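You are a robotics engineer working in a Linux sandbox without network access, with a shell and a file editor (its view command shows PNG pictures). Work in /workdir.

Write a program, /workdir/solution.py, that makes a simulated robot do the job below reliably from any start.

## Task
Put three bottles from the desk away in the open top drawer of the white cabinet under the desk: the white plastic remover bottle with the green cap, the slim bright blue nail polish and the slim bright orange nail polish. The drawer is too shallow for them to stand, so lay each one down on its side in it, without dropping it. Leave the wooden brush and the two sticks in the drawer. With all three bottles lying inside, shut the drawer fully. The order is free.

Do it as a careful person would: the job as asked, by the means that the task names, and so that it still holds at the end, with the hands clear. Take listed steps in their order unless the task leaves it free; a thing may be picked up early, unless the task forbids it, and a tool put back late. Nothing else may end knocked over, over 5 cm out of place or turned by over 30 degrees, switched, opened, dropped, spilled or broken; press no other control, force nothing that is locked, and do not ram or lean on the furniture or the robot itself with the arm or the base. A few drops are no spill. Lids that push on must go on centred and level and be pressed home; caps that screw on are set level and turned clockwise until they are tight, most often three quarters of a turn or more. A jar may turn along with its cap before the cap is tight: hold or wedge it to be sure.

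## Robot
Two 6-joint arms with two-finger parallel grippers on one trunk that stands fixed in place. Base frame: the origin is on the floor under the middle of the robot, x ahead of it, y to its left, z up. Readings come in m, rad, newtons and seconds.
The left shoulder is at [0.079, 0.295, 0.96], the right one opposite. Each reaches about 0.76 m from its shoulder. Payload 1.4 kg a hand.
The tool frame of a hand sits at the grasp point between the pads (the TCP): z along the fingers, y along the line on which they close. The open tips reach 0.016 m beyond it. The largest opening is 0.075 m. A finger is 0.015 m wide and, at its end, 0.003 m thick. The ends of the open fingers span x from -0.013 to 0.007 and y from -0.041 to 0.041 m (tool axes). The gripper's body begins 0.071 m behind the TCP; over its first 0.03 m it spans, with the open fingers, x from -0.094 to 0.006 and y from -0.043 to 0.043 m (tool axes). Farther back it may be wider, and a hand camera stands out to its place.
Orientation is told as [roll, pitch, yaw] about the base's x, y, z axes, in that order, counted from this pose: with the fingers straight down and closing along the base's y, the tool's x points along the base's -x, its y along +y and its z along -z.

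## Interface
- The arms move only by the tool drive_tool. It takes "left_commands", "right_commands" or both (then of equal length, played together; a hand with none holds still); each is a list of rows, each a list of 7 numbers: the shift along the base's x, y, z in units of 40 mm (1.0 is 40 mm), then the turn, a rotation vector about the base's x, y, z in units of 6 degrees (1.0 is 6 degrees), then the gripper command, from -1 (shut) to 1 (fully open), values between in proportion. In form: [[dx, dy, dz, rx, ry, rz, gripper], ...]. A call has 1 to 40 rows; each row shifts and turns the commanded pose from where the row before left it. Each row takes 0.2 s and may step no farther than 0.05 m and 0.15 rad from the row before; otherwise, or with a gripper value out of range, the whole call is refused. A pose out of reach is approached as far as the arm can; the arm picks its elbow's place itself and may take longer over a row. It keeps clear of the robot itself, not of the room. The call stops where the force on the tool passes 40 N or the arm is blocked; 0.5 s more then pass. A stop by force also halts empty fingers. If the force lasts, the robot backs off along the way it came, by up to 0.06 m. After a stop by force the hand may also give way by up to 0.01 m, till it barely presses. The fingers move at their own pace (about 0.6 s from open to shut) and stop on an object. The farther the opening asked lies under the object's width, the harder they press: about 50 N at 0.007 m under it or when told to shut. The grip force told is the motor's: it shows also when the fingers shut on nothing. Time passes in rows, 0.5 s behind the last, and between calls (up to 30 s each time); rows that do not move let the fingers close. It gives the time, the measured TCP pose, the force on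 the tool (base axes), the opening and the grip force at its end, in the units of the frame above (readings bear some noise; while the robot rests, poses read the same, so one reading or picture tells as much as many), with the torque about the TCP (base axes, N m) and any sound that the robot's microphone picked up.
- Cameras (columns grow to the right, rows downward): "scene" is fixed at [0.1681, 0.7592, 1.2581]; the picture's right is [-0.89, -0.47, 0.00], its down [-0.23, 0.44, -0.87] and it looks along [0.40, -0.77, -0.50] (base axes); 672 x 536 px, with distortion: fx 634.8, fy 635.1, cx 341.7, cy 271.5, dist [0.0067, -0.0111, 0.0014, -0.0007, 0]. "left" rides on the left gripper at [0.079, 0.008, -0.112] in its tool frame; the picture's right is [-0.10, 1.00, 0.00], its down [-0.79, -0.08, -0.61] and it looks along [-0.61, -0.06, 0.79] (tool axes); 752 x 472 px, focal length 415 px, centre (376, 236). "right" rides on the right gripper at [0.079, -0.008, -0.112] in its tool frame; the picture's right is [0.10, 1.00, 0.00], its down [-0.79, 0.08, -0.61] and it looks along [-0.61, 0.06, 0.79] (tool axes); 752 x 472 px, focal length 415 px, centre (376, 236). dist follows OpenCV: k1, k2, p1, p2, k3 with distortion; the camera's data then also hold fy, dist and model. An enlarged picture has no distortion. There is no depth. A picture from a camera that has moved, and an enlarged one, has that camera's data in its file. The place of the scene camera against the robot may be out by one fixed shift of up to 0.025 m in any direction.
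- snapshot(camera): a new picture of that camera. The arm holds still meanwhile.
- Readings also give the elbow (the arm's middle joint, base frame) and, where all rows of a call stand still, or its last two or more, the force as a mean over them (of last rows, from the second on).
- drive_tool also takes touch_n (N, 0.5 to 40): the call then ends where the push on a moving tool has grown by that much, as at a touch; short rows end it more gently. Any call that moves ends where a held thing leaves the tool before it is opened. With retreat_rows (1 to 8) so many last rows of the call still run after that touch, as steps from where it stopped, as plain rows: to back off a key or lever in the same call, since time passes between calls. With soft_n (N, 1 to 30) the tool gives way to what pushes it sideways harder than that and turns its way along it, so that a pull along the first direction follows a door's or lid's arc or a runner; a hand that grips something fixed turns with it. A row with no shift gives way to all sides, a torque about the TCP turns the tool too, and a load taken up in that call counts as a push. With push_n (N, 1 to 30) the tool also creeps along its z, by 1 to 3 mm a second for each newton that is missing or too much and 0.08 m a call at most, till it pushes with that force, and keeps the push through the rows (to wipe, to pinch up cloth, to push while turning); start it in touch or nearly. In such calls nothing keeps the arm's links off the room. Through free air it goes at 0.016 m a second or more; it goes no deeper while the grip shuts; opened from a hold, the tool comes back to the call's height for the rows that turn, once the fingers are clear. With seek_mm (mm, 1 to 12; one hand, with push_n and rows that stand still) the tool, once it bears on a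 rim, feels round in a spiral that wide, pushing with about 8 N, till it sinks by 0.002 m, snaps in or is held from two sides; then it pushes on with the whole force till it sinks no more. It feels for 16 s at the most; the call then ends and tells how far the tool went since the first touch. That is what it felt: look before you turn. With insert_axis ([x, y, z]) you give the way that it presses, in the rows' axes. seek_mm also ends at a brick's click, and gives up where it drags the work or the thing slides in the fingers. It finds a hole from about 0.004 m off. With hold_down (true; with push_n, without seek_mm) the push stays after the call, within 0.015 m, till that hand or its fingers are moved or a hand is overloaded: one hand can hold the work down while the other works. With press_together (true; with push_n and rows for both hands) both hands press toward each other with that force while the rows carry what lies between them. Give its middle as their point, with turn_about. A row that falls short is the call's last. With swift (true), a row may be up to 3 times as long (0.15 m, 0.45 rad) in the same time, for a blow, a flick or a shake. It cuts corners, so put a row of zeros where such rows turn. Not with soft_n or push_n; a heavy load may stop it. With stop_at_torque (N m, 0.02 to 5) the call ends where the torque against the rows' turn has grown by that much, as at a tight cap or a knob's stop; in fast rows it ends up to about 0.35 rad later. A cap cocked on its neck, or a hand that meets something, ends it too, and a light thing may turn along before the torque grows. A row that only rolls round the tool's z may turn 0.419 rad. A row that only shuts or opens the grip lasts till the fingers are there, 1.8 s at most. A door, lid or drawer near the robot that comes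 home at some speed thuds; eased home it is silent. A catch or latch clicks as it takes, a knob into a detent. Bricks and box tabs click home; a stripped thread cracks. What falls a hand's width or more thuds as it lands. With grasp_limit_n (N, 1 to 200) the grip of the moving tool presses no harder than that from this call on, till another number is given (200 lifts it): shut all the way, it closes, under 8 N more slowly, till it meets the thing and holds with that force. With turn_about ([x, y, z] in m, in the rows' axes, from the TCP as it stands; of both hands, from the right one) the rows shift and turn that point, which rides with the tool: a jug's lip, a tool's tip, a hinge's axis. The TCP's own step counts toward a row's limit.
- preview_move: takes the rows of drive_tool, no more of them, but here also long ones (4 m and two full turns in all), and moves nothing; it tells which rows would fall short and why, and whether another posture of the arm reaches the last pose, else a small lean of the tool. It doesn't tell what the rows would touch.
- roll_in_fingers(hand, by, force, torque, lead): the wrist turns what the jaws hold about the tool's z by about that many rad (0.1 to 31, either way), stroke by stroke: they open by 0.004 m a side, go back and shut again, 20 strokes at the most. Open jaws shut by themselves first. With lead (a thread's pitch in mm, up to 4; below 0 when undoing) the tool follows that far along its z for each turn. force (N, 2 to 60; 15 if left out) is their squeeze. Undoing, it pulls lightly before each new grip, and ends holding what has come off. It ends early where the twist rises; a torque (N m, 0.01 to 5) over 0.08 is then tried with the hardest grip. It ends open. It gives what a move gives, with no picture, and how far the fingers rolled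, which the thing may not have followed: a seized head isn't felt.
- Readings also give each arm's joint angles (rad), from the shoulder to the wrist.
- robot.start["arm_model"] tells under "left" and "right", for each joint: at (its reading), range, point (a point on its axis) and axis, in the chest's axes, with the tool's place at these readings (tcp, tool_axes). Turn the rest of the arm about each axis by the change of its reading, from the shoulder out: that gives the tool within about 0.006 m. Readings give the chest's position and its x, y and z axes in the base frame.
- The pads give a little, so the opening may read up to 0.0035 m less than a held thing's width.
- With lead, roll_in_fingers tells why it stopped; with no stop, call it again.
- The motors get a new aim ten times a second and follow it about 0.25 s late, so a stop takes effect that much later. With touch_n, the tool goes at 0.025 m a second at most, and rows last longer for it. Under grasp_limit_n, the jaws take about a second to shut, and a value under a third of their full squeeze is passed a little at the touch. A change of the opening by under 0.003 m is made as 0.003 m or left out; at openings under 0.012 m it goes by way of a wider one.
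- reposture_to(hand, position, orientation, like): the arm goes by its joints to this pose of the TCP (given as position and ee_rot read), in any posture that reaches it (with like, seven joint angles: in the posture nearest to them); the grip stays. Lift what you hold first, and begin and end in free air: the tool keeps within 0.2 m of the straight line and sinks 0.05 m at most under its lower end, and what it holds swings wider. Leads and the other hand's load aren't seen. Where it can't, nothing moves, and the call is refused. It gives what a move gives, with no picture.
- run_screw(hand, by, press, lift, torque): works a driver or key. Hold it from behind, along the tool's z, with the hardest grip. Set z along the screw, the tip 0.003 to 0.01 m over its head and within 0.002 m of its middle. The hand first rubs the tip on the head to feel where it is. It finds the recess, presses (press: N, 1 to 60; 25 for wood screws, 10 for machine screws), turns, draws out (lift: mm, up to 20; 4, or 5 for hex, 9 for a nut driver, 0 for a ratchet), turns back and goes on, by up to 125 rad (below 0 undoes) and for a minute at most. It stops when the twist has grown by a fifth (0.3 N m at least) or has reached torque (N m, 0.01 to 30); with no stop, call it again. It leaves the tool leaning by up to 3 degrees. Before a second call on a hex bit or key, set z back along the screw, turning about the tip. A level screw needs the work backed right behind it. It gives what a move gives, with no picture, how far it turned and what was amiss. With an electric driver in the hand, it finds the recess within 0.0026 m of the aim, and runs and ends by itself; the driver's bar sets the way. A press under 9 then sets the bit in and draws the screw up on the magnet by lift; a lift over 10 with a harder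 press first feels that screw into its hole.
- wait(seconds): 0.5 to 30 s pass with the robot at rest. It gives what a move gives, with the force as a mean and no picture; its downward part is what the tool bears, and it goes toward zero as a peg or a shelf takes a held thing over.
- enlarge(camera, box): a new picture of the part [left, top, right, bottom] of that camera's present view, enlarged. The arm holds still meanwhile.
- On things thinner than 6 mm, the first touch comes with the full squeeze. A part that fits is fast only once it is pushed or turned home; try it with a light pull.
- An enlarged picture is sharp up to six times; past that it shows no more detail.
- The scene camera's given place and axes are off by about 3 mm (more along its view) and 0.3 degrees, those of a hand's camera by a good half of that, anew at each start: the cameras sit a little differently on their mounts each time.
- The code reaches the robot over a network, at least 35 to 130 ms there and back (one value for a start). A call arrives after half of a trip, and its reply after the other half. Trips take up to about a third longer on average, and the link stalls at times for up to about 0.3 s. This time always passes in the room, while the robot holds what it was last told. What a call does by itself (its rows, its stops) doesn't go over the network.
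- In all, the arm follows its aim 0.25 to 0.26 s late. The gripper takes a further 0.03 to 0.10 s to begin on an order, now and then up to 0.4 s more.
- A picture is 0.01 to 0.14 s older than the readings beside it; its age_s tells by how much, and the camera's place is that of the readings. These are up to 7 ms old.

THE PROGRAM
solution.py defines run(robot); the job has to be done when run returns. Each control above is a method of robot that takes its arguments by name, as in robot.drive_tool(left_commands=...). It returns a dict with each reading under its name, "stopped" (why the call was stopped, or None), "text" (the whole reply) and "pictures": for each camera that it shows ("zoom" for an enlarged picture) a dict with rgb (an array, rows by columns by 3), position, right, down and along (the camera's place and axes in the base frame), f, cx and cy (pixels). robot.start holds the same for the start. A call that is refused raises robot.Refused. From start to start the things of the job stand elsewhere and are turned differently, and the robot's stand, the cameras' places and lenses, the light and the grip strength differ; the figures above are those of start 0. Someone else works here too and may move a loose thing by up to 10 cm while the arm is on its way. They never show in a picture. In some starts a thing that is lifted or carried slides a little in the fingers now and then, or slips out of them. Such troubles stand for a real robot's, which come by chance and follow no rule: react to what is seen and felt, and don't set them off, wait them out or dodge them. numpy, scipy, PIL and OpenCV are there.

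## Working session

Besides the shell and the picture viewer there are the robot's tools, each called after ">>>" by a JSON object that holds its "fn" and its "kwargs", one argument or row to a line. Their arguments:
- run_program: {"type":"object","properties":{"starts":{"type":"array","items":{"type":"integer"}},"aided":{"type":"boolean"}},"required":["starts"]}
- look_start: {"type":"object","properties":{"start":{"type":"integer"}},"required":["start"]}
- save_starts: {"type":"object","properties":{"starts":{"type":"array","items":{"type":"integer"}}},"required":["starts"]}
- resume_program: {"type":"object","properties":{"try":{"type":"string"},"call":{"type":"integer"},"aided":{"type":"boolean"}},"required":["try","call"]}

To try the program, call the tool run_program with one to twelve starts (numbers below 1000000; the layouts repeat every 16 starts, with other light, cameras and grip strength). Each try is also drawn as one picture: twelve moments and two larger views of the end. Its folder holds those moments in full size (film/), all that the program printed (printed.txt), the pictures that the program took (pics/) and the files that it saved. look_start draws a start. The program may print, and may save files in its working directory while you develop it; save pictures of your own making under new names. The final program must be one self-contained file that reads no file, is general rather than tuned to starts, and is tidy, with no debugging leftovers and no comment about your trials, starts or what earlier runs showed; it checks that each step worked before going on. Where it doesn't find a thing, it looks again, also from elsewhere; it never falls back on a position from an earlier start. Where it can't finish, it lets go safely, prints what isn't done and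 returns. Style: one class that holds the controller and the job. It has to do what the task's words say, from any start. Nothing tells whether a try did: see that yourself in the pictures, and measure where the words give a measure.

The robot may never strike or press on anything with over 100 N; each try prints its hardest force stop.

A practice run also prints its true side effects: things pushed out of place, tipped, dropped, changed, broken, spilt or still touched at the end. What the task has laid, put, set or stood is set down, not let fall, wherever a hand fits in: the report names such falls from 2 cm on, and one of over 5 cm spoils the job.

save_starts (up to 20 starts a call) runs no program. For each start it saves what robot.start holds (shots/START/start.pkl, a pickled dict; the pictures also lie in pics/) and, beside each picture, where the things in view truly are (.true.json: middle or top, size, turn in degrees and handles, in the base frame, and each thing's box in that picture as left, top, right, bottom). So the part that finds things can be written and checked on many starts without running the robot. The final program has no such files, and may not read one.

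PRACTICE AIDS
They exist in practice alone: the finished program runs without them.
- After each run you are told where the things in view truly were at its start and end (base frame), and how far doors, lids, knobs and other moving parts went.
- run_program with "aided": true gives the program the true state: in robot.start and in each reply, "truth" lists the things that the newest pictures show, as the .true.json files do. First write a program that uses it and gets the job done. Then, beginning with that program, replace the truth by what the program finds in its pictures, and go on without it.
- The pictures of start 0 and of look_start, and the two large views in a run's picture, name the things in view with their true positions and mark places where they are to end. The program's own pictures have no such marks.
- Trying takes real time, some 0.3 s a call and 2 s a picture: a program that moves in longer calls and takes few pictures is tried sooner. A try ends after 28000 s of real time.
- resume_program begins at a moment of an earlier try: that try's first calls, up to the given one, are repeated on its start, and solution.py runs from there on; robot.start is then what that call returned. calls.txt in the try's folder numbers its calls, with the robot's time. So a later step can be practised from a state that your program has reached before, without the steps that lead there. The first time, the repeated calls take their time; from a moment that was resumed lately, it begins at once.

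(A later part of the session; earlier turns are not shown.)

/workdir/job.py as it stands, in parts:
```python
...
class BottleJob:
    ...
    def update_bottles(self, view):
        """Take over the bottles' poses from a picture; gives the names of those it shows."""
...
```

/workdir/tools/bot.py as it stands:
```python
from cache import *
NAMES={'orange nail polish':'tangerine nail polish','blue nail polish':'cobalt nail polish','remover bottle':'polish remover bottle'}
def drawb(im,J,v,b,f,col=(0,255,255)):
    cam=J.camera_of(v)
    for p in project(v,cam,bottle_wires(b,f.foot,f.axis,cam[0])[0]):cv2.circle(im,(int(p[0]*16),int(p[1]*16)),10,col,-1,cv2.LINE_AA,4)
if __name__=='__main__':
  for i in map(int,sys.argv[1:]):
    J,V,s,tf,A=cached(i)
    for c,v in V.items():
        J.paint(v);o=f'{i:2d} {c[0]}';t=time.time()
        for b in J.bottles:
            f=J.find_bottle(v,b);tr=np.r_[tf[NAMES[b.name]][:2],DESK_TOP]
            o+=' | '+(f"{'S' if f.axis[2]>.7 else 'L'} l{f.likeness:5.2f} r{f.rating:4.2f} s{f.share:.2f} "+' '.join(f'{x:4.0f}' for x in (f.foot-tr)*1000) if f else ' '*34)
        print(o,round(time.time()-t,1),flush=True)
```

```bash
cd /workdir; cat tools/log.sh; cat tools/show.py; cat tools/faults.py; tools/log.sh 026_start81 | head -120
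```

```text
#!/bin/bash
sed -E "s/\{\"(left|right) joints allow[^]]*\]\}//; s/ +/ /g; s/\[ /[/g" /workdir/runs/$1*/log.txt | cut -c1-${2:-190}
from bot import *
import glob
def replay(run):
    d=glob.glob(f'/workdir/runs/{run}*')[0];rec=pickle.load(open(d+'/rec.pkl','rb'));i=int(d.split('start')[-1].split('_')[0])
    s=load(0)[0];files=sorted(f for f in glob.glob(d+'/pics/*.png') if not f.split('/')[-1].startswith('000'))
    def get(n,prior=False):
        r=next(r for r in rec if r['n']==n);J=BottleJob(SimpleNamespace(start=s));J.mounts=r['mounts'];J.reading=r['reading'];J.whites=r['whites']
        J.state,J.spread=r['prior'] if prior else (r['state'],r['spread'])
        f=files[n-1];assert r['cam'] in f.split('/')[-1] or 'zoom' in f,(f,r['cam'])
        p=dict(r['pic'],rgb=cv2.imread(f)[:,:,::-1].copy());v=J.view_of(r['cam'],p)
        if not prior:v.slack=r['slack']
        for b,(foot,axis) in zip(J.bottles,r['bottles']):b.foot,b.axis=foot,axis
        J.contents=[SimpleNamespace(**c) for c in r['contents']]
        if r['grip']:J.grip=SimpleNamespace(bottle=next(b for b in J.bottles if b.name==r['grip'][0]),foot=r['grip'][1],axis=r['grip'][2],hand=r['cam'])
        J.paint(v);return J,v,p,r
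    return get,rec
if __name__=='__main__':
    get,rec=replay(sys.argv[1]);ims=[]
    for n in map(int,sys.argv[2:]):
        J,v,p,r=get(n);im=overlay(J,v,p['rgb'])
        if J.grip and v.camera in SIDE:
            g=J.grip;pl,ax=J.tool(g.hand,v.joints);drawb(im,J,v,g.bottle,SimpleNamespace(foot=pl+ax@g.foot,axis=ax@g.axis),(0,0,255))
        for b in J.update_bottles(v):drawb(im,J,v,b,b)
        cv2.putText(im,str(n),(5,25),0,.8,(0,255,255),2);ims.append(im)
    tile(ims,min(len(ims),2 if len(ims)<=6 else 3),'/workdir/view/a.png',(752,472) if len(ims)<=6 else (564,354))

# ---- fault injection (practice only) ----
_rng = np.random.default_rng()
_F = SimpleNamespace(kind=None, which=0, takes=0, plans=0, armed=False)
_KINDS = FAULT_KINDS
def _pre_take(J, g):
    _F.takes += 1
    _F.armed = _F.kind.startswith(('drop', 'tip')) and _F.takes == _F.which
_wrap('take', None, _pre_take)
def _pre_plan(J):
    _F.plans += 1
    if _F.kind == 'moved' and _F.plans in (1, 3):
        on_desk = [b for b in J.bottles if b.foot is not None and not J.stowed(b)]
        b = min(on_desk, key=lambda b: b.foot[0])
        for _ in range(200):
            a = _rng.uniform(0, 6.28); d = _rng.uniform(0.02, 0.1) * np.array([np.cos(a), np.sin(a), 0]); new = b.foot + d
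            if -0.02 < new[0] < 0.07 and all(np.linalg.norm(o.foot - new) > 0.06 for o in on_desk if o is not b):
                say('FAULT moved', b.name, d * 1000); _print('FAULT moved', b.name, d * 1000); b.foot = new; break
_wrap('next_plan', None, _pre_plan)
def _post_take(J, r, dt, g):
    if _F.kind == 'slide' and J.grip:
        g = J.grip; d = _rng.uniform(0.004, 0.016); t = _rng.uniform(-0.2, 0.2); T = about(Y, t)
        g.foot, g.axis = T @ (g.foot + d * g.axis), T @ g.axis; J.follow_grip(); say('FAULT slide', d * 1000, t)
_wrap('take', _post_take)
_play, _md = BottleJob.play, BottleJob.move_drawer
def _fplay(J, hand, path, speed, lead=1.0):
    if _F.short and _F.pushing and J.tool(hand)[0][0] > -_F.short - 0.01: return False
    return _play(J, hand, path, speed, lead)
def _fmd(J, out):
    if _F.short: say('FAULT short', out * 1000); _print('FAULT short', round(out * 1000)); out = 0 if _F.short < 0.04 else out
    _F.short = 0; _md(J, out)
BottleJob.play, BottleJob.move_drawer = _fplay, _fmd
_F.pushing = False; _F.short = 0
_wrap('plan_push', lambda *a: setattr(_F, 'planned', True))
_wrap('settle', lambda J, r, dt, h, q, tol: setattr(_F, 'pushing', getattr(_F, 'planned', False) and J.tool(h)[0][2] < 0.6))
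_get = Spy.__getattr__
def _faulty(s, name):
    call = _get(s, name)
    if name != 'drive_tool': return call
    def drive(**kw):
        key = 'left_commands' if 'left_commands' in kw else 'right_commands'; rows = kw[key]
        if _F.armed and s.job.grip and len(rows) >= 9:
            _F.armed = False
            if _F.kind == 'tip':
                k = 99; z = s.job.read_pose(key[:-9])[1][:, 2] * _rng.choice([-1, 1])
                call(**{key: [[0, 0, 0.04, *z, -1]] * 7})
            else:
                k = max(1, int(len(rows) * float(_F.kind[4:])))
                call(**{key: rows[:k]})
            wide = 1 if _F.kind == 'tip' else min(1, 2 * (2 * s.job.grip.bottle.radius + 0.008) / WIDE_OPEN - 1)
            call(**{key: [[0] * 6 + [wide]] * 3})
            if _F.kind == 'tip': call(**{key: [[0, 0, 0.3, 0, 0, 0, 1]] * 3})
            r = dict(call(**{key: [[0] * 6 + [-1]] * 1}))
            say('FAULT dropped', s.job.grip.bottle.name, 'at', s.job.grip.bottle.foot * 1000); _print('FAULT', _F.kind, s.job.grip.bottle.name)
            if r[key[:-9] + '_opening'] < 0.01: r['stopped'] = 'the held thing left the tool'
            elif k < len(rows): r = call(**{key: rows[k:]})
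            return r
        return call(**kw)
    return drive
Spy.__getattr__ = _faulty
_run = run
def run(robot):
    _F.kind = _KINDS[_rng.integers(len(_KINDS))]; _F.which = int(_rng.integers(1, 4))
    say('FAULT kind', _F.kind, _F.which)
    _run(robot)
FAULT kind tip 1
 contents [-167.2 79.7][45.2 97.4 36. ] [-135.8 -70.8][7.4 104.8 12. ] [-170.7 -72.5][7.1 102.7 12. ]
 contents [-167.8 78.8][48. 104.2 36. ] [-133.1 -80.6][6.3 75.7 12. ] [-169.9 -72.5][6.4 90.6 12. ]
 oran OK S l1.00/1.00 r2.35 s0.48 [3. 20.3 739.7] [0 0 100]
 blue OK S l1.00/1.00 r2.41 s0.45 [53.5 -44.6 739.5] [0 0 100]
 remo OK S l0.99/1.00 r2.11 s0.60 [67.9 122.7 739.1] [0 0 100]
 route right (1.8s) to [-410. -426.6 998.4] q [-20. -17. 115. 77. 0. 0.] clear [127. 147. 162. 150. 142. 137. 108. 85. 80.]
 #1 t33 r n14 d [-101. -255.7 22.2] at [-410.4 -425.8 999.6] F [4.2, 1.4, 4.0] op 75.0 g0.0 
 route left (2.0s) to [-265.3 23.6 846.8] q [-32. 32. 93. 51. 1. -24.] clear [153. 153. 154. 157. 162. 156. 143. 136. 135.]
 #2 t37 l n10 d [69.6 -74. -129.9] at [-266.1 23.4 845.7] F [-6.0, 3.7, 0.2] op 75.0 g0.1 
 LOOK left pic1 (5.0s) merit 39 hits 270 share 0.79 prior 0.6 out 299.7 tool moved [1.5 1.8 2.6]
SURVEY real 162s
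 route left (1.4s) to [-265.5 23.7 846.8] q [-32. 32. 93. 50. 1. -24.] clear [136. 136. 136. 135. 135. 134. 134. 134. 134.]
 #4 t40 l n4 d [-2.4 0.6 1.1] at [-264.5 23.3 847.4] F [1.4, -0.6, 0.5] op 75.0 g0.1 
 LOOK left pic2 (4.1s) merit 40 hits 266 share 0.79 prior 0.1 out 299.8 tool moved [0.2 -0.3 -0. ]
 LOOK scene pic3 (5.5s) merit 22 hits 347 share 0.72 prior 0.1 out 299.8 tool moved 
 oran CONF S l0.98/1.00 r2.46 s0.47 [0.9 21.5 739.6] [0 0 100]
 oran OK S l1.00/1.00 r2.37 s0.49 [3.1 20.2 739.7] [0 0 100]
 blue CONF S l0.94/1.00 r2.40 s0.45 [50.9 -43.8 739.5] [0 0 100]
 blue OK S l0.98/1.00 r2.37 s0.46 [53.8 -45. 739.6] [0 0 100]
 remo CONF S l0.97/1.00 r2.13 s0.60 [66.6 120. 738.4] [0 0 100]
 remo OK S l0.99/1.00 r2.16 s0.61 [68.2 123.2 738.8] [0 0 100]
 contents [-167.3 79.8][44.9 97.3 36. ] [-135.3 -71.6][7. 106.8 12. ] [-170.6 -70.5][6.8 106.7 12. ]
PLAN (36s) orange nail polish right cost 1.18 slant 90 foot [30. -0. 2.] op 0.062 | bed [-216. -99.2] hd 93 tilt 10 lean 6 c 0.6 place [-215.2 -108.9 509.9]
 route left (1.5s) to [-411.2 288.4 1000.9] q [20. -17. 114. 78. -0. -0.] clear [132. 132. 136. 137. 113. 108. 116. 122. 124.]
 #7 t63 l n17 d [-142.7 277.6 154.8] at [-411.5 287.2 1000.3] F [1.8, -0.6, -1.6] op 75.0 g0.1 
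 route right (0.6s) to [-254.9 -52.9 848.4] q [43. 53. 59. 67. -2. 24.] clear [81. 96. 126. 136. 155. 173. 165. 149. 146.]
 #8 t68 r n21 d [153.3 378.6 -160.7] at [-255.2 -53.5 846.4] F [-4.5, -4.8, -1.1] op 75.0 g0.1 
 LOOK right pic4 (4.3s) merit 40 hits 294 share 0.71 prior 0.2 out 299.8 tool moved [-1.7 -1.3 -1.2]
TAKE real 255s
 route right (1.0s) to [-67. 27.6 804.9] q [47. 67. 60. 4. 43. 33.] clear [145. 141. 136. 129. 94. 68. 54. 52. 52.]
 #10 t74 r n16 d [187.7 78.2 -42.9] at [-69.4 26.8 802.1] F [-8.7, -10.8, 3.3] op 62.1 g0.1 
 LOOK right pic5 (2.9s) merit 11 hits 81 share 0.85 prior 1.0 out 299.8 tool moved [2. -1.4 -4.6]
 oran CONF S l0.82/1.00 r2.07 s0.79 [6.7 16.5 740.8] [0 0 100]
 oran OK S l0.82/1.00 r2.08 s0.80 [7.2 16.5 740.8] [0 0 100]
 blue CONF S l0.75/0.75 r1.41 s0.63 [53.7 -47.5 741.2] [0 0 100]
 blue OK S l0.75/0.75 r1.54 s0.80 [65.4 -51.7 739.4] [0 0 100]
 route right (1.3s) to [-69.9 24.4 770.8] q [51. 81. 71. -64. 56. 2.] clear [46. 47. 49. 55. 54. 55. 42. 28. 25.]
 #12 t83 r n10 d [-0.1 -4.7 -21.2] at [-68.6 24.8 775.5] F [-3.2, -4.7, 4.9] op 62.1 g0.0 
 #13 t84 r n4 d [-5.4 0.6 -9.8] at [-70.9 25.3 767.8] F [2.0, 1.9, -1.5] op 62.1 g0.0 
 LOOK right pic6 (2.1s) merit 15 hits 108 share 0.75 prior 0.8 out 299.8 tool moved [5.6 -1. 1.7]
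 oran CONF S l0.49/0.63 r1.37 s0.75 [4.1 14.7 741.4] [0 0 100]
 blue CONF S l0.10/0.25 r0.58 s0.57 [56.4 -49.2 742.6] [0 0 100]
 remo CONF S l0.12/0.12 r0.41 s0.79 [64.5 109.2 741.4] [0 0 100]
 slide to [-35.2 18.8 771.4]
 #15 t91 r n7 d [34.1 -7. 5.3] at [-34.6 18. 774.5] F [-4.9, -5.4, 4.7] op 62.1 g0.0 
 #16 t92 r n4 d [-1.3 1.2 -1.6] at [-34.5 19.4 772.2] F [-3.2, -3.3, 3.7] op 62.1 g0.1 
 LOOK right pic7 (2.0s) merit 14 hits 89 share 0.66 prior 0.1 out 299.8 tool moved [-0.6 0. 0.3]
 oran CONF S l0.48/0.54 r1.28 s0.70 [3.3 13.3 740.9] [0 0 100]
 slide to [-13.6 15.1 770.9]
 #18 t97 r n6 d [22.1 -5.3 -3.1] at [-13.3 14.8 770.3] F [-8.9, -8.8, 6.8] op 62.1 g0.1 
 slide to [1.3 13.5 770.9]
 #19 t99 r n5 d [14.6 -1. 0.4] at [1.4 13.9 771.5] F [-0.1, 0.6, 0.1] op 62.1 g0.1 
 #20 t102 r n2 d [0. 0. 0.] at [1.8 13.5 770.4] F [-3.6, -2.9, 3.5] op 25.0 g16.7 {'grasp_limit_n': 18} 
 slide to [-8.1 14.6 795.4]
 #22 t105 r n6 d [-10.8 5.1 38.7] at [-9.7 12.2 786.9] F [5.2, 2.9, -5.4] op 25.0 g17.3 
 #23 t106 r n4 d [2.9 3.5 13.4] at [-7.9 13.9 795.8] F [0.8, -0.8, -2.3] op 25.0 g17.4 
LAY_DOWN real 325s
 route right (0.8s) to [-207.6 -120.2 608.5] q [35. 75. 74. 29. -14. -57.] clear [48. 61. 77. 73. 53. 78. 79. 61. 57.]
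 #24 t109 r n7 d [0. 0. 11.2] at [-7.9 18.8 830.7] F [-6.9, -7.5, 3.6] op 25.0 g17.3 
 #25 t111 r n3 d [0 0 0] at [-7.3 19.5 832.4] F [-4.8, -6.5, 3.7] op 75.0 g0.0 
 #26 t112 r n3 d [0. 0. 36.] at [-8.1 19.3 856.8] F [8.6, 8.1, -5.6] op 75.0 g0.1 
 #27 t117 r n1 d [0 0 0] at [-9.3 18.4 855.1] F [1.7, 2.6, -2.2] op 0.0 g0.1 
FAULT dropped orange nail polish at [3.3 13.3 740.9]
PRINT Trying again: the orange nail polish slipped out of the fingers.
BACK_OFF real 346s
 #29 t121 r n2 d [0. 0. 0.] at [-9.4 18.5 855.4] F [1.9, 1.4, -1.2] op 20.0 g0.0 
 #30 t123 r n9 d [-51.1 5.7 25.1] at [-58.2 24.7 877.9] F [4.4, 5.2, -3.6] op 20.0 g0.0 
SURVEY real 351s
 route right (0.7s) to [-261.6 -36.4 848.4] q [45. 54. 57. 68. -2. 34.] clear [53. 53. 59. 73. 99. 136. 127. 135. 139.]
 #31 t129 r n22 d [-200.8 -58.5 -35. ] at [-261.8 -35.3 850.8] F [-0.1, 1.4, -1.1] op 75.0 g0.1 
 LOOK right pic8 (4.7s) merit 38 hits 278 share 0.71 prior 1.4 out 299.7 tool moved [-3.9 2.3 -0.9]
 LOOK scene pic9 (6.2s) merit 22 hits 357 share 0.74 prior 0.0 out 299.7 tool moved 
 oran unconf S l-0.40/1.00 r-0.32 s0.18 [-2.1 14. 740.1] [0 0 100]
 oran OK L l0.89/1.00 r2.37 s0.61 [-7.4 -16.8 751.9] [-21 -98 0]
 blue CONF S l1.00/1.00 r2.44 s0.45 [53.2 -45.4 739.9] [0 0 100]
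 blue OK S l0.98/1.00 r2.35 s0.45 [53.8 -45. 739.6] [0 0 100]
 remo CONF S l0.85/1.00 r2.10 s0.59 [64.6 115.4 740. ] [0 0 100]
 remo OK S l1.00/1.00 r2.16 s0.62 [69.1 124.8 738.3] [0 0 100]
 contents [-167.8 79.6][46.4 99.9 36. ] [-135.5 -71.5][7.1 106.3 12. ] [-170.8 -71.5][6.7 104.7 12. ]
PLAN (9s) orange nail polish right cost 2.27 slant 320 foot [-11.9 0. 26.6] op 0.046 | bed [-65.5 -90.1] hd 176 tilt 2 lean -14 c 0.9 place [-53.9 -92.8 511.2]
TAKE real 390s
 route right (1.5s) to [-26.6 -80.3 821.9] q [21. 59. 62. 19. -38. -46.] clear [139. 144. 160. 147. 106. 67. 55. 41. 36.]
 #34 t148 r n20 d [233.7 -52.3 -34.9] at [-28. -81.9 825.6] F [-2.5, -0.8, 1.9] op 45.0 g0.0 
 LOOK right pic10 (4.3s) merit 3 hits 64 share 0.58 prior 1.0 out 299.8 tool moved [-5.3 1.6 -1.2]
 oran unconf L l0.17/1.00 r0.91 s0.64 [-10.1 -15.7 753.8] [-17 -98 -3]
 blue CONF S l1.00/1.00 r2.17 s0.74 [53.4 -40.7 740.7] [0 0 100]
 blue OK S l1.00/1.00 r2.17 s0.74 [53.3 -40.8 740.7] [0 0 100]
PRINT Trying again: the orange nail polish is no longer where it was.
BACK_OFF real 423s
 #36 t152 r n2 d [0. 0. 0.] at [-33.7 -80.7 822.8] F [-5.3, -0.9, 2.0] op 65.0 g0.1 
SURVEY real 428s
 route right (1.7s) to [-261.7 -36.3 848.4] q [44. 54. 57. 68. -2. 34.] clear [45. 53. 57. 86. 121. 150. 149. 140. 139.]
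 #37 t158 r n20 d [-232.1 52.6 24.9] at [-260.6 -36.1 849. ] F [-6.3, -6.0, -0.3] op 75.0 g0.0 
 LOOK right pic11 (3.9s) merit 39 hits 274 share 0.71 prior 0.3 out 299.8 tool moved [-1. -0.5 -0.2]
 LOOK scene pic12 (4.0s) merit 22 hits 356 share 0.74 prior 0.0 out 299.8 tool moved 
 oran CONF L l0.89/1.00 r2.39 s0.61 [-7.7 -17.5 752. ] [-21 -98 1]
 oran OK L l0.88/1.00 r2.39 s0.61 [-7.3 -16.5 751.6] [-21 -98 0]
 blue CONF S l0.98/1.00 r2.23 s0.49 [54. -44.8 739.2] [0 0 100]
 blue OK S l0.98/1.00 r2.34 s0.46 [53.6 -45.5 739.8] [0 0 100]
 remo CONF S l0.88/1.00 r2.08 s0.60 [65.7 117.6 739.3] [0 0 100]
 remo OK S l1.00/1.00 r2.15 s0.62 [68.5 123.5 738.9] [0 0 100]
 contents [-167.2 79. ][46.2 101.3 36. ] [-135.3 -71.4][6.6 106.3 12. ] [-170.5 -70.5][7.1 106.7 12. ]
PLAN (5s) orange nail polish right cost 2.10 slant 320 foot [-14.6 0. 29.8] op 0.062 | bed [-65. -90.8] hd 175 tilt 2 lean -15 c 0.9 place [-57.7 -93.5 511.3]
TAKE real 453s
 route right (0.6s) to [-27.5 -85. 822.5] q [21. 59. 62. 20. -38. -46.] clear [142. 149. 161. 135. 93. 58. 53. 43. 40.]
 #40 t176 r n20 d [231.6 -56.4 -24.8] at [-30.5 -85.7 822.1] F [-11.0, -2.2, 1.1] op 63.0 g0.0 
 LOOK right pic13 (2.3s) merit 5 hits 126 share 0.61 prior 0.6 out 299.8 tool moved [-4. -0.4 -1.6]
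 oran unconf L l0.14/1.00 r1.04 s0.64 [-10.1 -18. 753. ] [-18 -98 -3]
 blue CONF S l1.00/1.00 r2.16 s0.72 [53.4 -42.8 739.7] [0 0 100]
 blue OK S l1.00/1.00 r2.17 s0.72 [53.5 -42.6 739.6] [0 0 100]
 remo CONF S l0.48/0.51 r1.24 s0.65 [65.3 119.9 740.3] [1 0 100]
PRINT Trying again: the orange nail polish is no longer where it was.
BACK_OFF real 478s
SURVEY real 478s
 route right (1.3s) to [-255. -52.5 848.4] q [43. 53. 58. 67. -2. 24.] clear [49. 54. 58. 68. 112. 151. 156. 148. 147.]
 #42 t185 r n18 d [-224.3 40.3 34.7] at [-255.5 -51.9 849.8] F [7.0, 5.3, 0.7] op 75.0 g0.1 
 LOOK right pic14 (2.7s) merit 41 hits 296 share 0.71 prior 0.2 out 299.8 tool moved [-1. -0.7 -0. ]
 LOOK scene pic15 (4.1s) merit 23 hits 354 share 0.74 prior 0.0 out 299.8 tool moved 
 oran CONF L l0.90/1.00 r2.36 s0.61 [-7.8 -18.1 752. ] [-21 -98 1]
```

```bash
cd /workdir/tools; export OMP_NUM_THREADS=1 OPENBLAS_NUM_THREADS=1; cat bot.py | head -60; cat ../src/b_sight.py; timeout 300 python show.py 026_start81 10 13
```

```text
from cache import *
NAMES={'orange nail polish':'tangerine nail polish','blue nail polish':'cobalt nail polish','remover bottle':'polish remover bottle'}
def drawb(im,J,v,b,f,col=(0,255,255)):
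    cam=J.camera_of(v)
    for p in project(v,cam,bottle_wires(b,f.foot,f.axis,cam[0])[0]):cv2.circle(im,(int(p[0]*16),int(p[1]*16)),10,col,-1,cv2.LINE_AA,4)
if __name__=='__main__':
  for i in map(int,sys.argv[1:]):
    J,V,s,tf,A=cached(i)
    for c,v in V.items():
        J.paint(v);o=f'{i:2d} {c[0]}';t=time.time()
        for b in J.bottles:
            f=J.find_bottle(v,b);tr=np.r_[tf[NAMES[b.name]][:2],DESK_TOP]
            o+=' | '+(f"{'S' if f.axis[2]>.7 else 'L'} l{f.likeness:5.2f} r{f.rating:4.2f} s{f.share:.2f} "+' '.join(f'{x:4.0f}' for x in (f.foot-tr)*1000) if f else ' '*34)
        print(o,round(time.time()-t,1),flush=True)


def make_view(picture):
    """A picture without distortion, with its log colours and their gradients."""
    rgb, f = picture["rgb"], picture["f"]
    centre = np.array([picture["cx"], picture["cy"]]) - 0.5
    if picture.get("dist") is not None:
        lens, plain = (np.array([[f, 0, centre[0]], [0, fy, centre[1]], [0, 0, 1]])
                       for fy in (picture["fy"], f))
        rgb = cv2.undistort(rgb, lens, np.array(picture["dist"], float), None, plain)
    red, green, blue = cv2.split(np.log(cv2.GaussianBlur(rgb.astype(np.float32), (0, 0), 1) + 20))
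    colours = np.dstack([(red + green + blue) / 3, red - blue, green - (red + blue) / 2])
    axes = np.stack([picture[name] for name in ("right", "down", "along")], axis=1)
    return SimpleNamespace(
        f=f, centre=centre, colours=colours, free=np.ones(rgb.shape[:2], bool),
        gx=cv2.Sobel(colours, -1, 1, 0) / 8, gy=cv2.Sobel(colours, -1, 0, 1) / 8,
        place=np.array(picture["position"], float), axes=Rotation.from_matrix(axes).as_matrix())


def project(view, camera, points):
    place, axes = camera
    local = (points - place[..., None, :]) @ axes
    return view.centre + view.f * local[..., :2] / np.maximum(local[..., 2:], 1e-3)


def project_edges(view, camera, points, tangents):
    """Pixels of edge points, and the edges' normals in the picture."""
    pixels = project(view, camera, points)
    along = unit(project(view, camera, points + 1e-3 * tangents) - pixels)
    return pixels, along[..., ::-1] * [-1, 1]


def cells(view, pixels):
    """Row and column of each pixel, and whether the picture shows the room there."""
    height, width = view.free.shape
    column = np.clip(pixels[..., 0] + 0.5, 0, width - 1).astype(int)
    row = np.clip(pixels[..., 1] + 0.5, 0, height - 1).astype(int)
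    inside = (column > 3) & (column < width - 4) & (row > 3) & (row < height - 4)
    return row, column, inside & view.free[row, column]


def hidden(eye, points, solids):
    """Whether a solid, taken as a box, lies between the eye and each point."""
    covered = np.zeros((points - eye).shape[:-1], bool)
    for solid in solids:
        start, ray = (eye - solid.centre) @ solid.axes, (points - eye) @ solid.axes + 1e-9
        a, b = ((side * (solid.half - 7e-4) - start) / ray for side in (1, -1))
        enter, leave = np.minimum(a, b).max(axis=-1), np.maximum(a, b).min(axis=-1)
        covered |= (enter < leave) & (enter < 1) & (leave > 0)
    return covered


def mask_gripper(view, mount, opening):
    """Mark the part of a hand's picture that its own gripper fills."""
    x, z = np.array(FINGER_OUTLINE).T
    thick = np.interp(z, [-0.05, -0.012, 0.016], [0.024, 0.011, 0.003])
    parts = [np.vstack([np.c_[x, side * (opening / 2 + out), z] for out in (0 * thick, thick)])
             for side in (1, -1)]
    parts.append(np.array([(x, y, z) for x, z in ((0.008, -0.064), (-0.09, -0.035), (-0.09, -0.09))
                           for y in (-0.06, 0.06)]))
    covered = np.zeros(view.free.shape, np.uint8)
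    for part in parts:
        cv2.fillConvexPoly(covered, cv2.convexHull(project(view, mount, part).astype(np.int32)), 1)
    view.free = cv2.dilate(covered, np.ones((13, 13), np.uint8)) == 0


def edge_maps(view, blur):
    """For twelve directions, how much each place stands out as an edge with that normal."""
    maps = []
    for angle in np.arange(12) * np.pi / 12:
        c, s = np.float32(np.cos(angle)), np.float32(np.sin(angle))
        across = np.linalg.norm(c * view.gx + s * view.gy, axis=2)
        along = np.linalg.norm(c * view.gy - s * view.gx, axis=2)
        strength = np.maximum(across - 2 * along - 0.003, 0)
        strength = strength / (strength + 0.015) * view.free
        maps.append(cv2.GaussianBlur(strength, (0, 0), blur)
                    - cv2.GaussianBlur(strength, (0, 0), 4 * blur))
    return np.array(maps)


def edge_scores(view, maps, pixels, normals):
    direction = np.round(np.arctan2(normals[..., 1], normals[..., 0]) * 12 / np.pi).astype(int)
    row, column, shown = cells(view, pixels)
    return maps[direction % 12, row, column] * shown


def nearest_edges(view, pixels, normals, grain, reach):
    """The edge next to each pixel, within reach grains along its normal, and how clear it is."""
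    steps = np.arange(-reach - 1, reach + 1.01, 0.5)
    along = np.arange(-3, 3.1, 1.5)[:, None] * (normals[:, ::-1] * [-1, 1])[:, None, None]
    strides = normals * grain[:, None]
    grid = pixels[:, None, None] + steps[:, None, None] * strides[:, None, None] + along
    flat = grid.reshape(len(grid), -1, 2).astype(np.float32)
    slope = sum(cv2.remap(part, flat, None, cv2.INTER_LINEAR, borderMode=cv2.BORDER_REPLICATE)
                * normals[:, i, None, None] for i, part in enumerate((view.gx, view.gy)))
    slope = np.linalg.norm(slope.reshape(grid.shape[:3] + (3,)).mean(axis=2), axis=-1)
    before, middle, after = slope[:, :-2], slope[:, 1:-1], slope[:, 2:]
    peak = (middle >= before) & (middle > after)
    merit = peak * middle / (middle + 0.02) * np.exp(-0.5 * (steps[1:-1] / (0.6 * reach)) ** 2)
    best = np.arange(len(pixels)), merit.argmax(axis=1)
    a, b, c = before[best], middle[best], after[best]
    offset = steps[1:-1][best[1]] + np.clip((a - c) / np.minimum(a - 2 * b + c, -1e-9), -1, 1) / 4
    return pixels + offset[:, None] * strides, np.clip((b - 0.004) / (b + 0.01), 0, 1) * peak[best]


def fit_edges(view, model, guess, reaches):
    """Fit a wire model to a picture, or give None if too little of it shows.

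    The unknowns have a standard normal prior. model(unknowns) gives the camera, the edge
    points, their tangents, and the solids that may hide them.
    """
    nudges = np.vstack([0 * guess, 1e-3 * np.eye(len(guess))])
    for reach in reaches:
        camera, points, tangents, solids = model(guess)
        pixels, normals = project_edges(view, camera, points, tangents)
        seen = cells(view, pixels)[2] & ~hidden(camera[0], points, solids)
        if seen.sum() < 12:
            return None
        grain = np.clip(0.3 / np.linalg.norm(points[seen] - camera[0], axis=1), 1, 3)
        found, clearness = nearest_edges(view, pixels[seen], normals[seen], grain, reach)
        pixels = project(view, *model(guess + nudges)[:2])[:, seen]
        misses = ((pixels - found) * normals[seen]).sum(axis=-1) / grain
        miss, slopes = misses[0], (misses[1:] - misses[0]) / 1e-3
        for _ in range(4):
            weighted = slopes * clearness / (1 + (4 * miss / reach) ** 2) / (4 * grain)
            certainty = weighted @ slopes.T + np.eye(len(guess))
            step = np.linalg.solve(certainty, weighted @ miss + guess)
            guess, miss = guess - step, miss - step @ slopes
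    hits = clearness * np.exp(-miss ** 2 / 2)
    patch = np.unique(found // 10 @ [1, 1000], return_inverse=True)[1]
    evidence = (hits / np.bincount(patch)[patch]).sum() / 6
    return SimpleNamespace(unknowns=guess, spread=np.linalg.inv(certainty), hits=hits.sum(),
                           share=hits.mean(), merit=evidence - guess @ guess / 2)


def furniture_wires():
    """Points on the furniture's edges with the drawer shut, their tangents, and which move."""
    def across(x, z, right, left):
        return (x, right, z), (x, left, z)

    moving = [across(x, z, -half, half) for x, z, half in (
        (0, PANEL_TOP, PANEL_HALF), (PANEL_THICK, PANEL_TOP, PANEL_HALF),
        (0, PANEL_UNDER, PANEL_HALF), (INNER_FRONT, RIM, INNER_HALF),
        (INNER_FRONT, FLOOR, INNER_HALF))]
    fixed = [across(DESK_EDGE, DESK_TOP, DESK_END, 0.7),
             across(DESK_EDGE, DESK_UNDER, DESK_END, 0.7),
             across(APRON_FRONT, APRON_UNDER, -0.2, 0.6),
             across(0, BOARD_UNDER, -PANEL_HALF, PANEL_HALF),
             across(0, BOARD_TOP, -PANEL_HALF, PANEL_HALF),
             ((DESK_EDGE, DESK_END, DESK_TOP), (0.35, DESK_END, DESK_TOP))]
    for side in (1, -1):
        panel, inner, outer = side * PANEL_HALF, side * INNER_HALF, side * OUTER_HALF
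        moving += [((0, panel, PANEL_TOP), (PANEL_THICK, panel, PANEL_TOP)),
                   ((0, panel, PANEL_UNDER), (0, panel, PANEL_TOP)),
                   ((PANEL_THICK, panel, PANEL_UNDER), (PANEL_THICK, panel, PANEL_TOP)),
                   ((INNER_FRONT, inner, RIM), (0.38, inner, RIM)),
                   ((PANEL_THICK, outer, RIM), (0.38, outer, RIM)),
                   ((INNER_FRONT, inner, FLOOR), (0.38, inner, FLOOR))]
        fixed.append(((0, panel, BOARD_UNDER), (0, panel, BOARD_TOP)))
    rows = []
    for i, (a, b) in enumerate(np.array(moving + fixed, float)):
        count = 4 * max(4, int(np.linalg.norm(b - a) / 0.01))
        rows += [np.r_[a + (b - a) * (k + 0.5) / count, unit(b - a), i < len(moving)]
                 for k in range(count)]
    rows = np.array(rows)
    return rows[:, :3], rows[:, 3:6], rows[:, 6:] * X


def room_heading(view):
    """The heading, up to quarter turns, along which most level edges of the picture run."""
    slope = np.stack([view.gx[..., 0], view.gy[..., 0]], axis=-1)
    xx, xy, yy = (cv2.GaussianBlur(slope[..., i] * slope[..., j], (0, 0), 3)
                  for i, j in ((0, 0), (0, 1), (1, 1)))
    clearness = np.hypot(xx - yy, 2 * xy) / (xx + yy + 1e-4)
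    row, column = np.nonzero(clearness > 0.7)
    angle = np.arctan2(2 * xy, xx - yy)[row, column] / 2
    rays = np.c_[(np.c_[column, row] - view.centre) / view.f, np.ones(len(row))] @ view.axes.T
    planes = np.cross(rays, np.c_[-np.sin(angle), np.cos(angle), 0 * angle] @ view.axes.T)
    headings = np.arctan2(planes[:, 1], planes[:, 0])[unit(rays)[:, 2] < -0.4]
    tried = np.radians(np.arange(0, 90, 0.5))
    return max(tried, key=lambda h: np.exp(50 * (np.cos(4 * (headings - h)) - 1)).sum())


def paint_maps(view, white):
    """For each paint, how well every place of the picture matches it, from 0 to 1."""
    light, warm, green = cv2.split(view.colours - white.astype(np.float32))

    def ramp(value, low, high):
        return np.clip((value - low) / (high - low), 0, 1)

    return {"orange": ramp(warm, 0.7, 1.0),
            "blue": ramp(warm, -0.3, -0.6) * ramp(green, 0.18, 0.08),
            "green": ramp(green, 0.08, 0.18) * ramp(warm, -0.1, -0.25),
            "black": ramp(light, -0.9, -1.3) * ramp(np.abs(warm), 0.6, 0.35),
            "white": ramp(light, -1.4, -1.0) * ramp(np.abs(warm - 0.1), 0.4, 0.25),
            "wood": ramp(warm, 0.12, 0.3) * ramp(warm, 1.15, 0.95)}


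def surface(foot, axis, eye, height, radius, angle):
    """Points on bottles and the outward ways there; angles count from the side facing the eye."""
    front = eye - foot
    front = unit(front - axis * (front * axis).sum(axis=-1, keepdims=True))
    outward = (np.cos(angle)[..., None] * front[..., None, :]
               + np.sin(angle)[..., None] * np.cross(axis, front)[..., None, :])
    middle = foot[..., None, :] + height[:, None] * axis[..., None, :]
    return middle + radius[:, None] * outward, outward


def bottle_wires(bottle, foot, axis, eye):
    """Points on the outlines of bottles as the eye sees them, and their tangents."""
    profile = np.vstack([spaced(part, 0.004) for part in (bottle.body, bottle.cap)])
    slope = unit(np.vstack([np.gradient(spaced(part, 0.004), axis=0)
                            for part in (bottle.body, bottle.cap)]))
    ahead = ((eye - foot) * axis).sum(axis=-1, keepdims=True)
    aside = np.linalg.norm(np.cross(eye - foot, axis), axis=-1, keepdims=True)
    grazing = np.arccos(np.minimum(profile[:, 1] / aside, 1))
    points, tangents = [], []
    for side in (1, -1):
        line, outward = surface(foot, axis, eye, *profile.T, side * grazing)
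        points.append(line)
        tangents.append(slope[:, :1] * axis[..., None, :] + slope[:, 1:] * outward)
    arc = np.linspace(-1, 1, 7)
    circles = [(bottle.body[0], ahead < 0), (bottle.cap[-1], ahead > bottle.length)]
    circles += [(ring, 0 * ahead) for ring in (bottle.cap[0], *bottle.bands)]
    for (height, radius), far_side in circles:
        line, outward = surface(foot, axis, eye, height + 0 * arc, radius + 0 * arc,
                                arc + np.pi * far_side)
        points.append(line)
        tangents.append(np.cross(axis[..., None, :], outward))
    return np.concatenate(points, axis=-2), np.concatenate(tangents, axis=-2)


def likeness(view, camera, solids, bottle, foot, axis):
    """How well the paints suit a bottle at each pose, from -1 to 1, and how much of it shows."""
    probes = []
    for paint, part in zip(bottle.paints, (bottle.body, bottle.cap)):
        heights, radii = np.array(part).T
        height = heights[0] + np.linspace(0.18, 0.88, 16) * np.ptp(heights)
        radius, angle = np.interp(height, heights, radii), 0.7 * np.sin(2.4 * np.arange(16))
        probes.append((paint, 0.45 if paint == bottle.colour else 0.25, height, radius, angle))
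        if paint == bottle.colour:
            probes.append((paint, -0.3, height, radius + 0.006, np.tile([-1.57, 1.57], 8)))
    total = in_sight = 0
    for paint, weight, *probe in probes:
        points = surface(foot, axis, camera[0], *probe)[0]
        row, column, shown = cells(view, project(view, camera, points))
        shown &= ~hidden(camera[0], points, solids)
        total = total + weight * ((2 * view.paints[paint][row, column] - 1) * shown).mean(axis=-1)
        in_sight = in_sight + abs(weight) * shown.mean(axis=-1)
    return total, in_sightTraceback (most recent call last):
  File "/workdir/tools/show.py", line 23, in <module>
    for b in J.update_bottles(v):drawb(im,J,v,b,b)
                                 ~~~~~^^^^^^^^^^^^
  File "/workdir/tools/bot.py", line 5, in drawb
    for p in project(v,cam,bottle_wires(b,f.foot,f.axis,cam[0])[0]):cv2.circle(im,(int(p[0]*16),int(p[1]*16)),10,col,-1,cv2.LINE_AA,4)
                                          ^^^^^^
AttributeError: 'str' object has no attribute 'foot'
```

```bash
cd /workdir/tools; export OMP_NUM_THREADS=1 OPENBLAS_NUM_THREADS=1; python - <<'E'
s=open('show.py').read()
s=s.replace("for b in J.update_bottles(v):drawb(im,J,v,b,b)","for b in J.bottles:\n            if b.foot is not None:drawb(im,J,v,b,b,(255,0,255))\n        seen=J.update_bottles(v)\n        for b in J.bottles:\n            if b.name in seen:drawb(im,J,v,b,b)")
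open('show.py','w').write(s)
E
timeout 300 python show.py 026_start81 10 13 12; cat ../src/a_head.py | head -110
```

```text
"""Lay three bottles down in the open drawer under the desk and shut the drawer.

All planning is done in the frame of the furniture: the origin lies on the floor under the
middle of the cabinet's front, x runs the way the drawer shuts, y to the left, z up.
A wire model of the furniture is fitted to the pictures. That tells where the robot stands
and by how much each joint is off its reading. Bottles are found by colour and outline.
"""
from functools import partial
from itertools import permutations
from types import SimpleNamespace

import cv2
import numpy as np
from scipy.linalg import block_diag
from scipy.ndimage import maximum_filter
from scipy.spatial.transform import Rotation

# The arms. Joints: heading, shoulder, elbow, wrist pitch, wrist swing, wrist roll.
SIDE = {"left": 1, "right": -1}
OTHER = {"left": "right", "right": "left"}
LINKS = (((0, 0, 0), 2), ((0.02, 0, 0), 1), ((0, 0, 0.264), 1),
         ((-0.06, 0, 0.245), 1), ((0, 0, 0.074), 0), ((0, 0, 0), 2))
WRIST_TO_TCP = np.array([0.044, 0, 0.1663])
JOINT_LOW = np.array([-1.9, -1.2, 0.36, -1.42, -1.42, -1.94])
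JOINT_HIGH = np.array([1.9, 1.94, 2.92, 1.42, 1.42, 1.94])
JOINT_STICK = np.radians([0.19, 0.72, 0.36, 0.36, 0.25, 0.23])
JOINT_DOUBT = np.radians([0.8, 2, 2, 3, 2.5, 4])
POSTURE_DOUBT = np.repeat([0.0035, 0.008], 3)
CHEST_FRONT, CHEST_UNDER, CHEST_TOP = 0.162, 0.77, 0.865
TOOL_DOWN = np.diag([-1.0, 1.0, -1.0])
WIDE_OPEN = 0.075
FINGER_OUTLINE = ((0.007, -0.066), (0.006, 0.016), (-0.006, 0.016), (-0.0275, -0.008),
                  (-0.053, -0.031), (-0.075, -0.043), (-0.095, -0.048), (-0.095, -0.06))
FINGERTIP = np.array([0, 0, 0.016])

# The furniture.
DESK_TOP, DESK_UNDER, DESK_EDGE, DESK_END = 0.74, 0.714, -0.05, -0.32
APRON_FRONT, APRON_UNDER = -0.005, 0.642
BOARD_UNDER, BOARD_TOP = 0.581, 0.603
PANEL_UNDER, PANEL_TOP, PANEL_HALF, PANEL_THICK = 0.46, 0.576, 0.209, 0.018
FLOOR, RIM, INNER_HALF, OUTER_HALF, INNER_FRONT = 0.49, 0.55, 0.1655, 0.1785, 0.03
HANDLE_OUT, HANDLE_HEIGHT, HANDLE_HALF, HANDLE_RADIUS = 0.038, 0.516, 0.084, 0.006
PUSH_HEIGHT, STAND_OFF = 0.55, 0.03
# Where to search for it, in cm: how far the drawer is out, and the cabinet's x and y.
SEARCH_GRID = np.arange(20, 42), np.arange(42, 85), np.arange(-60, 60)

# The bottles. Outlines are (height, radius); holds are heights that may be gripped; middle is
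# the height of the centre of mass, mark that of the coloured part.
POLISH = dict(body=((0.0, 0.0115), (0.003, 0.0124), (0.043, 0.0124), (0.047, 0.0105)),
              cap=((0.048, 0.0098), (0.077, 0.0087), (0.079, 0.007)), bands=[(0.0055, 0.0115)],
              radius=0.0128, length=0.079, holds=(0.03,), depths=(0.002, 0.008, 0.011),
              middle=0.028, mark=0.026, opening=0.062, force=18)
REMOVER = dict(body=((0.0, 0.021), (0.004, 0.024), (0.089, 0.024), (0.093, 0.0226),
                     (0.111, 0.0118), (0.116, 0.011)),
               cap=((0.118, 0.0137), (0.135, 0.0137), (0.136, 0.013)), bands=[],
               radius=0.024, length=0.136, holds=(0.06, 0.07, 0.078, 0.085),
               depths=(-0.002, 0.006, 0.011), middle=0.06, mark=0.127, opening=WIDE_OPEN,
               force=20)
BOTTLES = {"orange nail polish": dict(POLISH, colour="orange", paints=("orange", "black")),
           "blue nail polish": dict(POLISH, colour="blue", paints=("blue", "black")),
           "remover bottle": dict(REMOVER, colour="green", paints=("white", "green"))}

X, Y, Z = np.eye(3)


def unit(v):
    return v / (np.linalg.norm(v, axis=-1, keepdims=True) + 1e-12)


def turn(vector):
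    """Rotation matrices for any number of rotation vectors."""
    vector = np.asarray(vector, float)
    return Rotation.from_rotvec(vector.reshape(-1, 3)).as_matrix().reshape(vector.shape + (3,))


def about(axis, angle):
    return turn(np.asarray(angle)[..., None] * axis)


def rotated(axes, v):
    return (axes @ np.asarray(v, float)[..., None])[..., 0]


def transposed(axes):
    return np.swapaxes(axes, -1, -2)


def angle_between(axes, other):
    return np.arccos(np.clip(((axes * other).sum(axis=(-2, -1)) - 1) / 2, -1, 1))


def tool_axes(heading, pitch, roll=0.0):
    """Axes of a tool raised by pitch from straight down toward the heading."""
    return about(Z, heading) @ about(-Y, pitch) @ TOOL_DOWN @ about(Z, roll)


def axes_along(direction):
    """Any right-handed axes whose z is the given direction."""
    x = unit(np.cross(direction, np.eye(3)[np.argmin(np.abs(direction))]))
    return np.stack([x, np.cross(direction, x), direction], axis=1)


def chain(hand, q):
    """Place and axes of every joint, and last of the tool, in the robot's base frame."""
    place = np.broadcast_to([0.06, 0.3 * SIDE[hand], 0.96], q.shape[:-1] + (3,))
    axes, frames = np.eye(3), []
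    for i, (offset, axis) in enumerate(LINKS):
        place = place + rotated(axes, offset)
        axes = axes @ about(np.eye(3)[axis], q[..., i])
        frames.append((place, axes))
```

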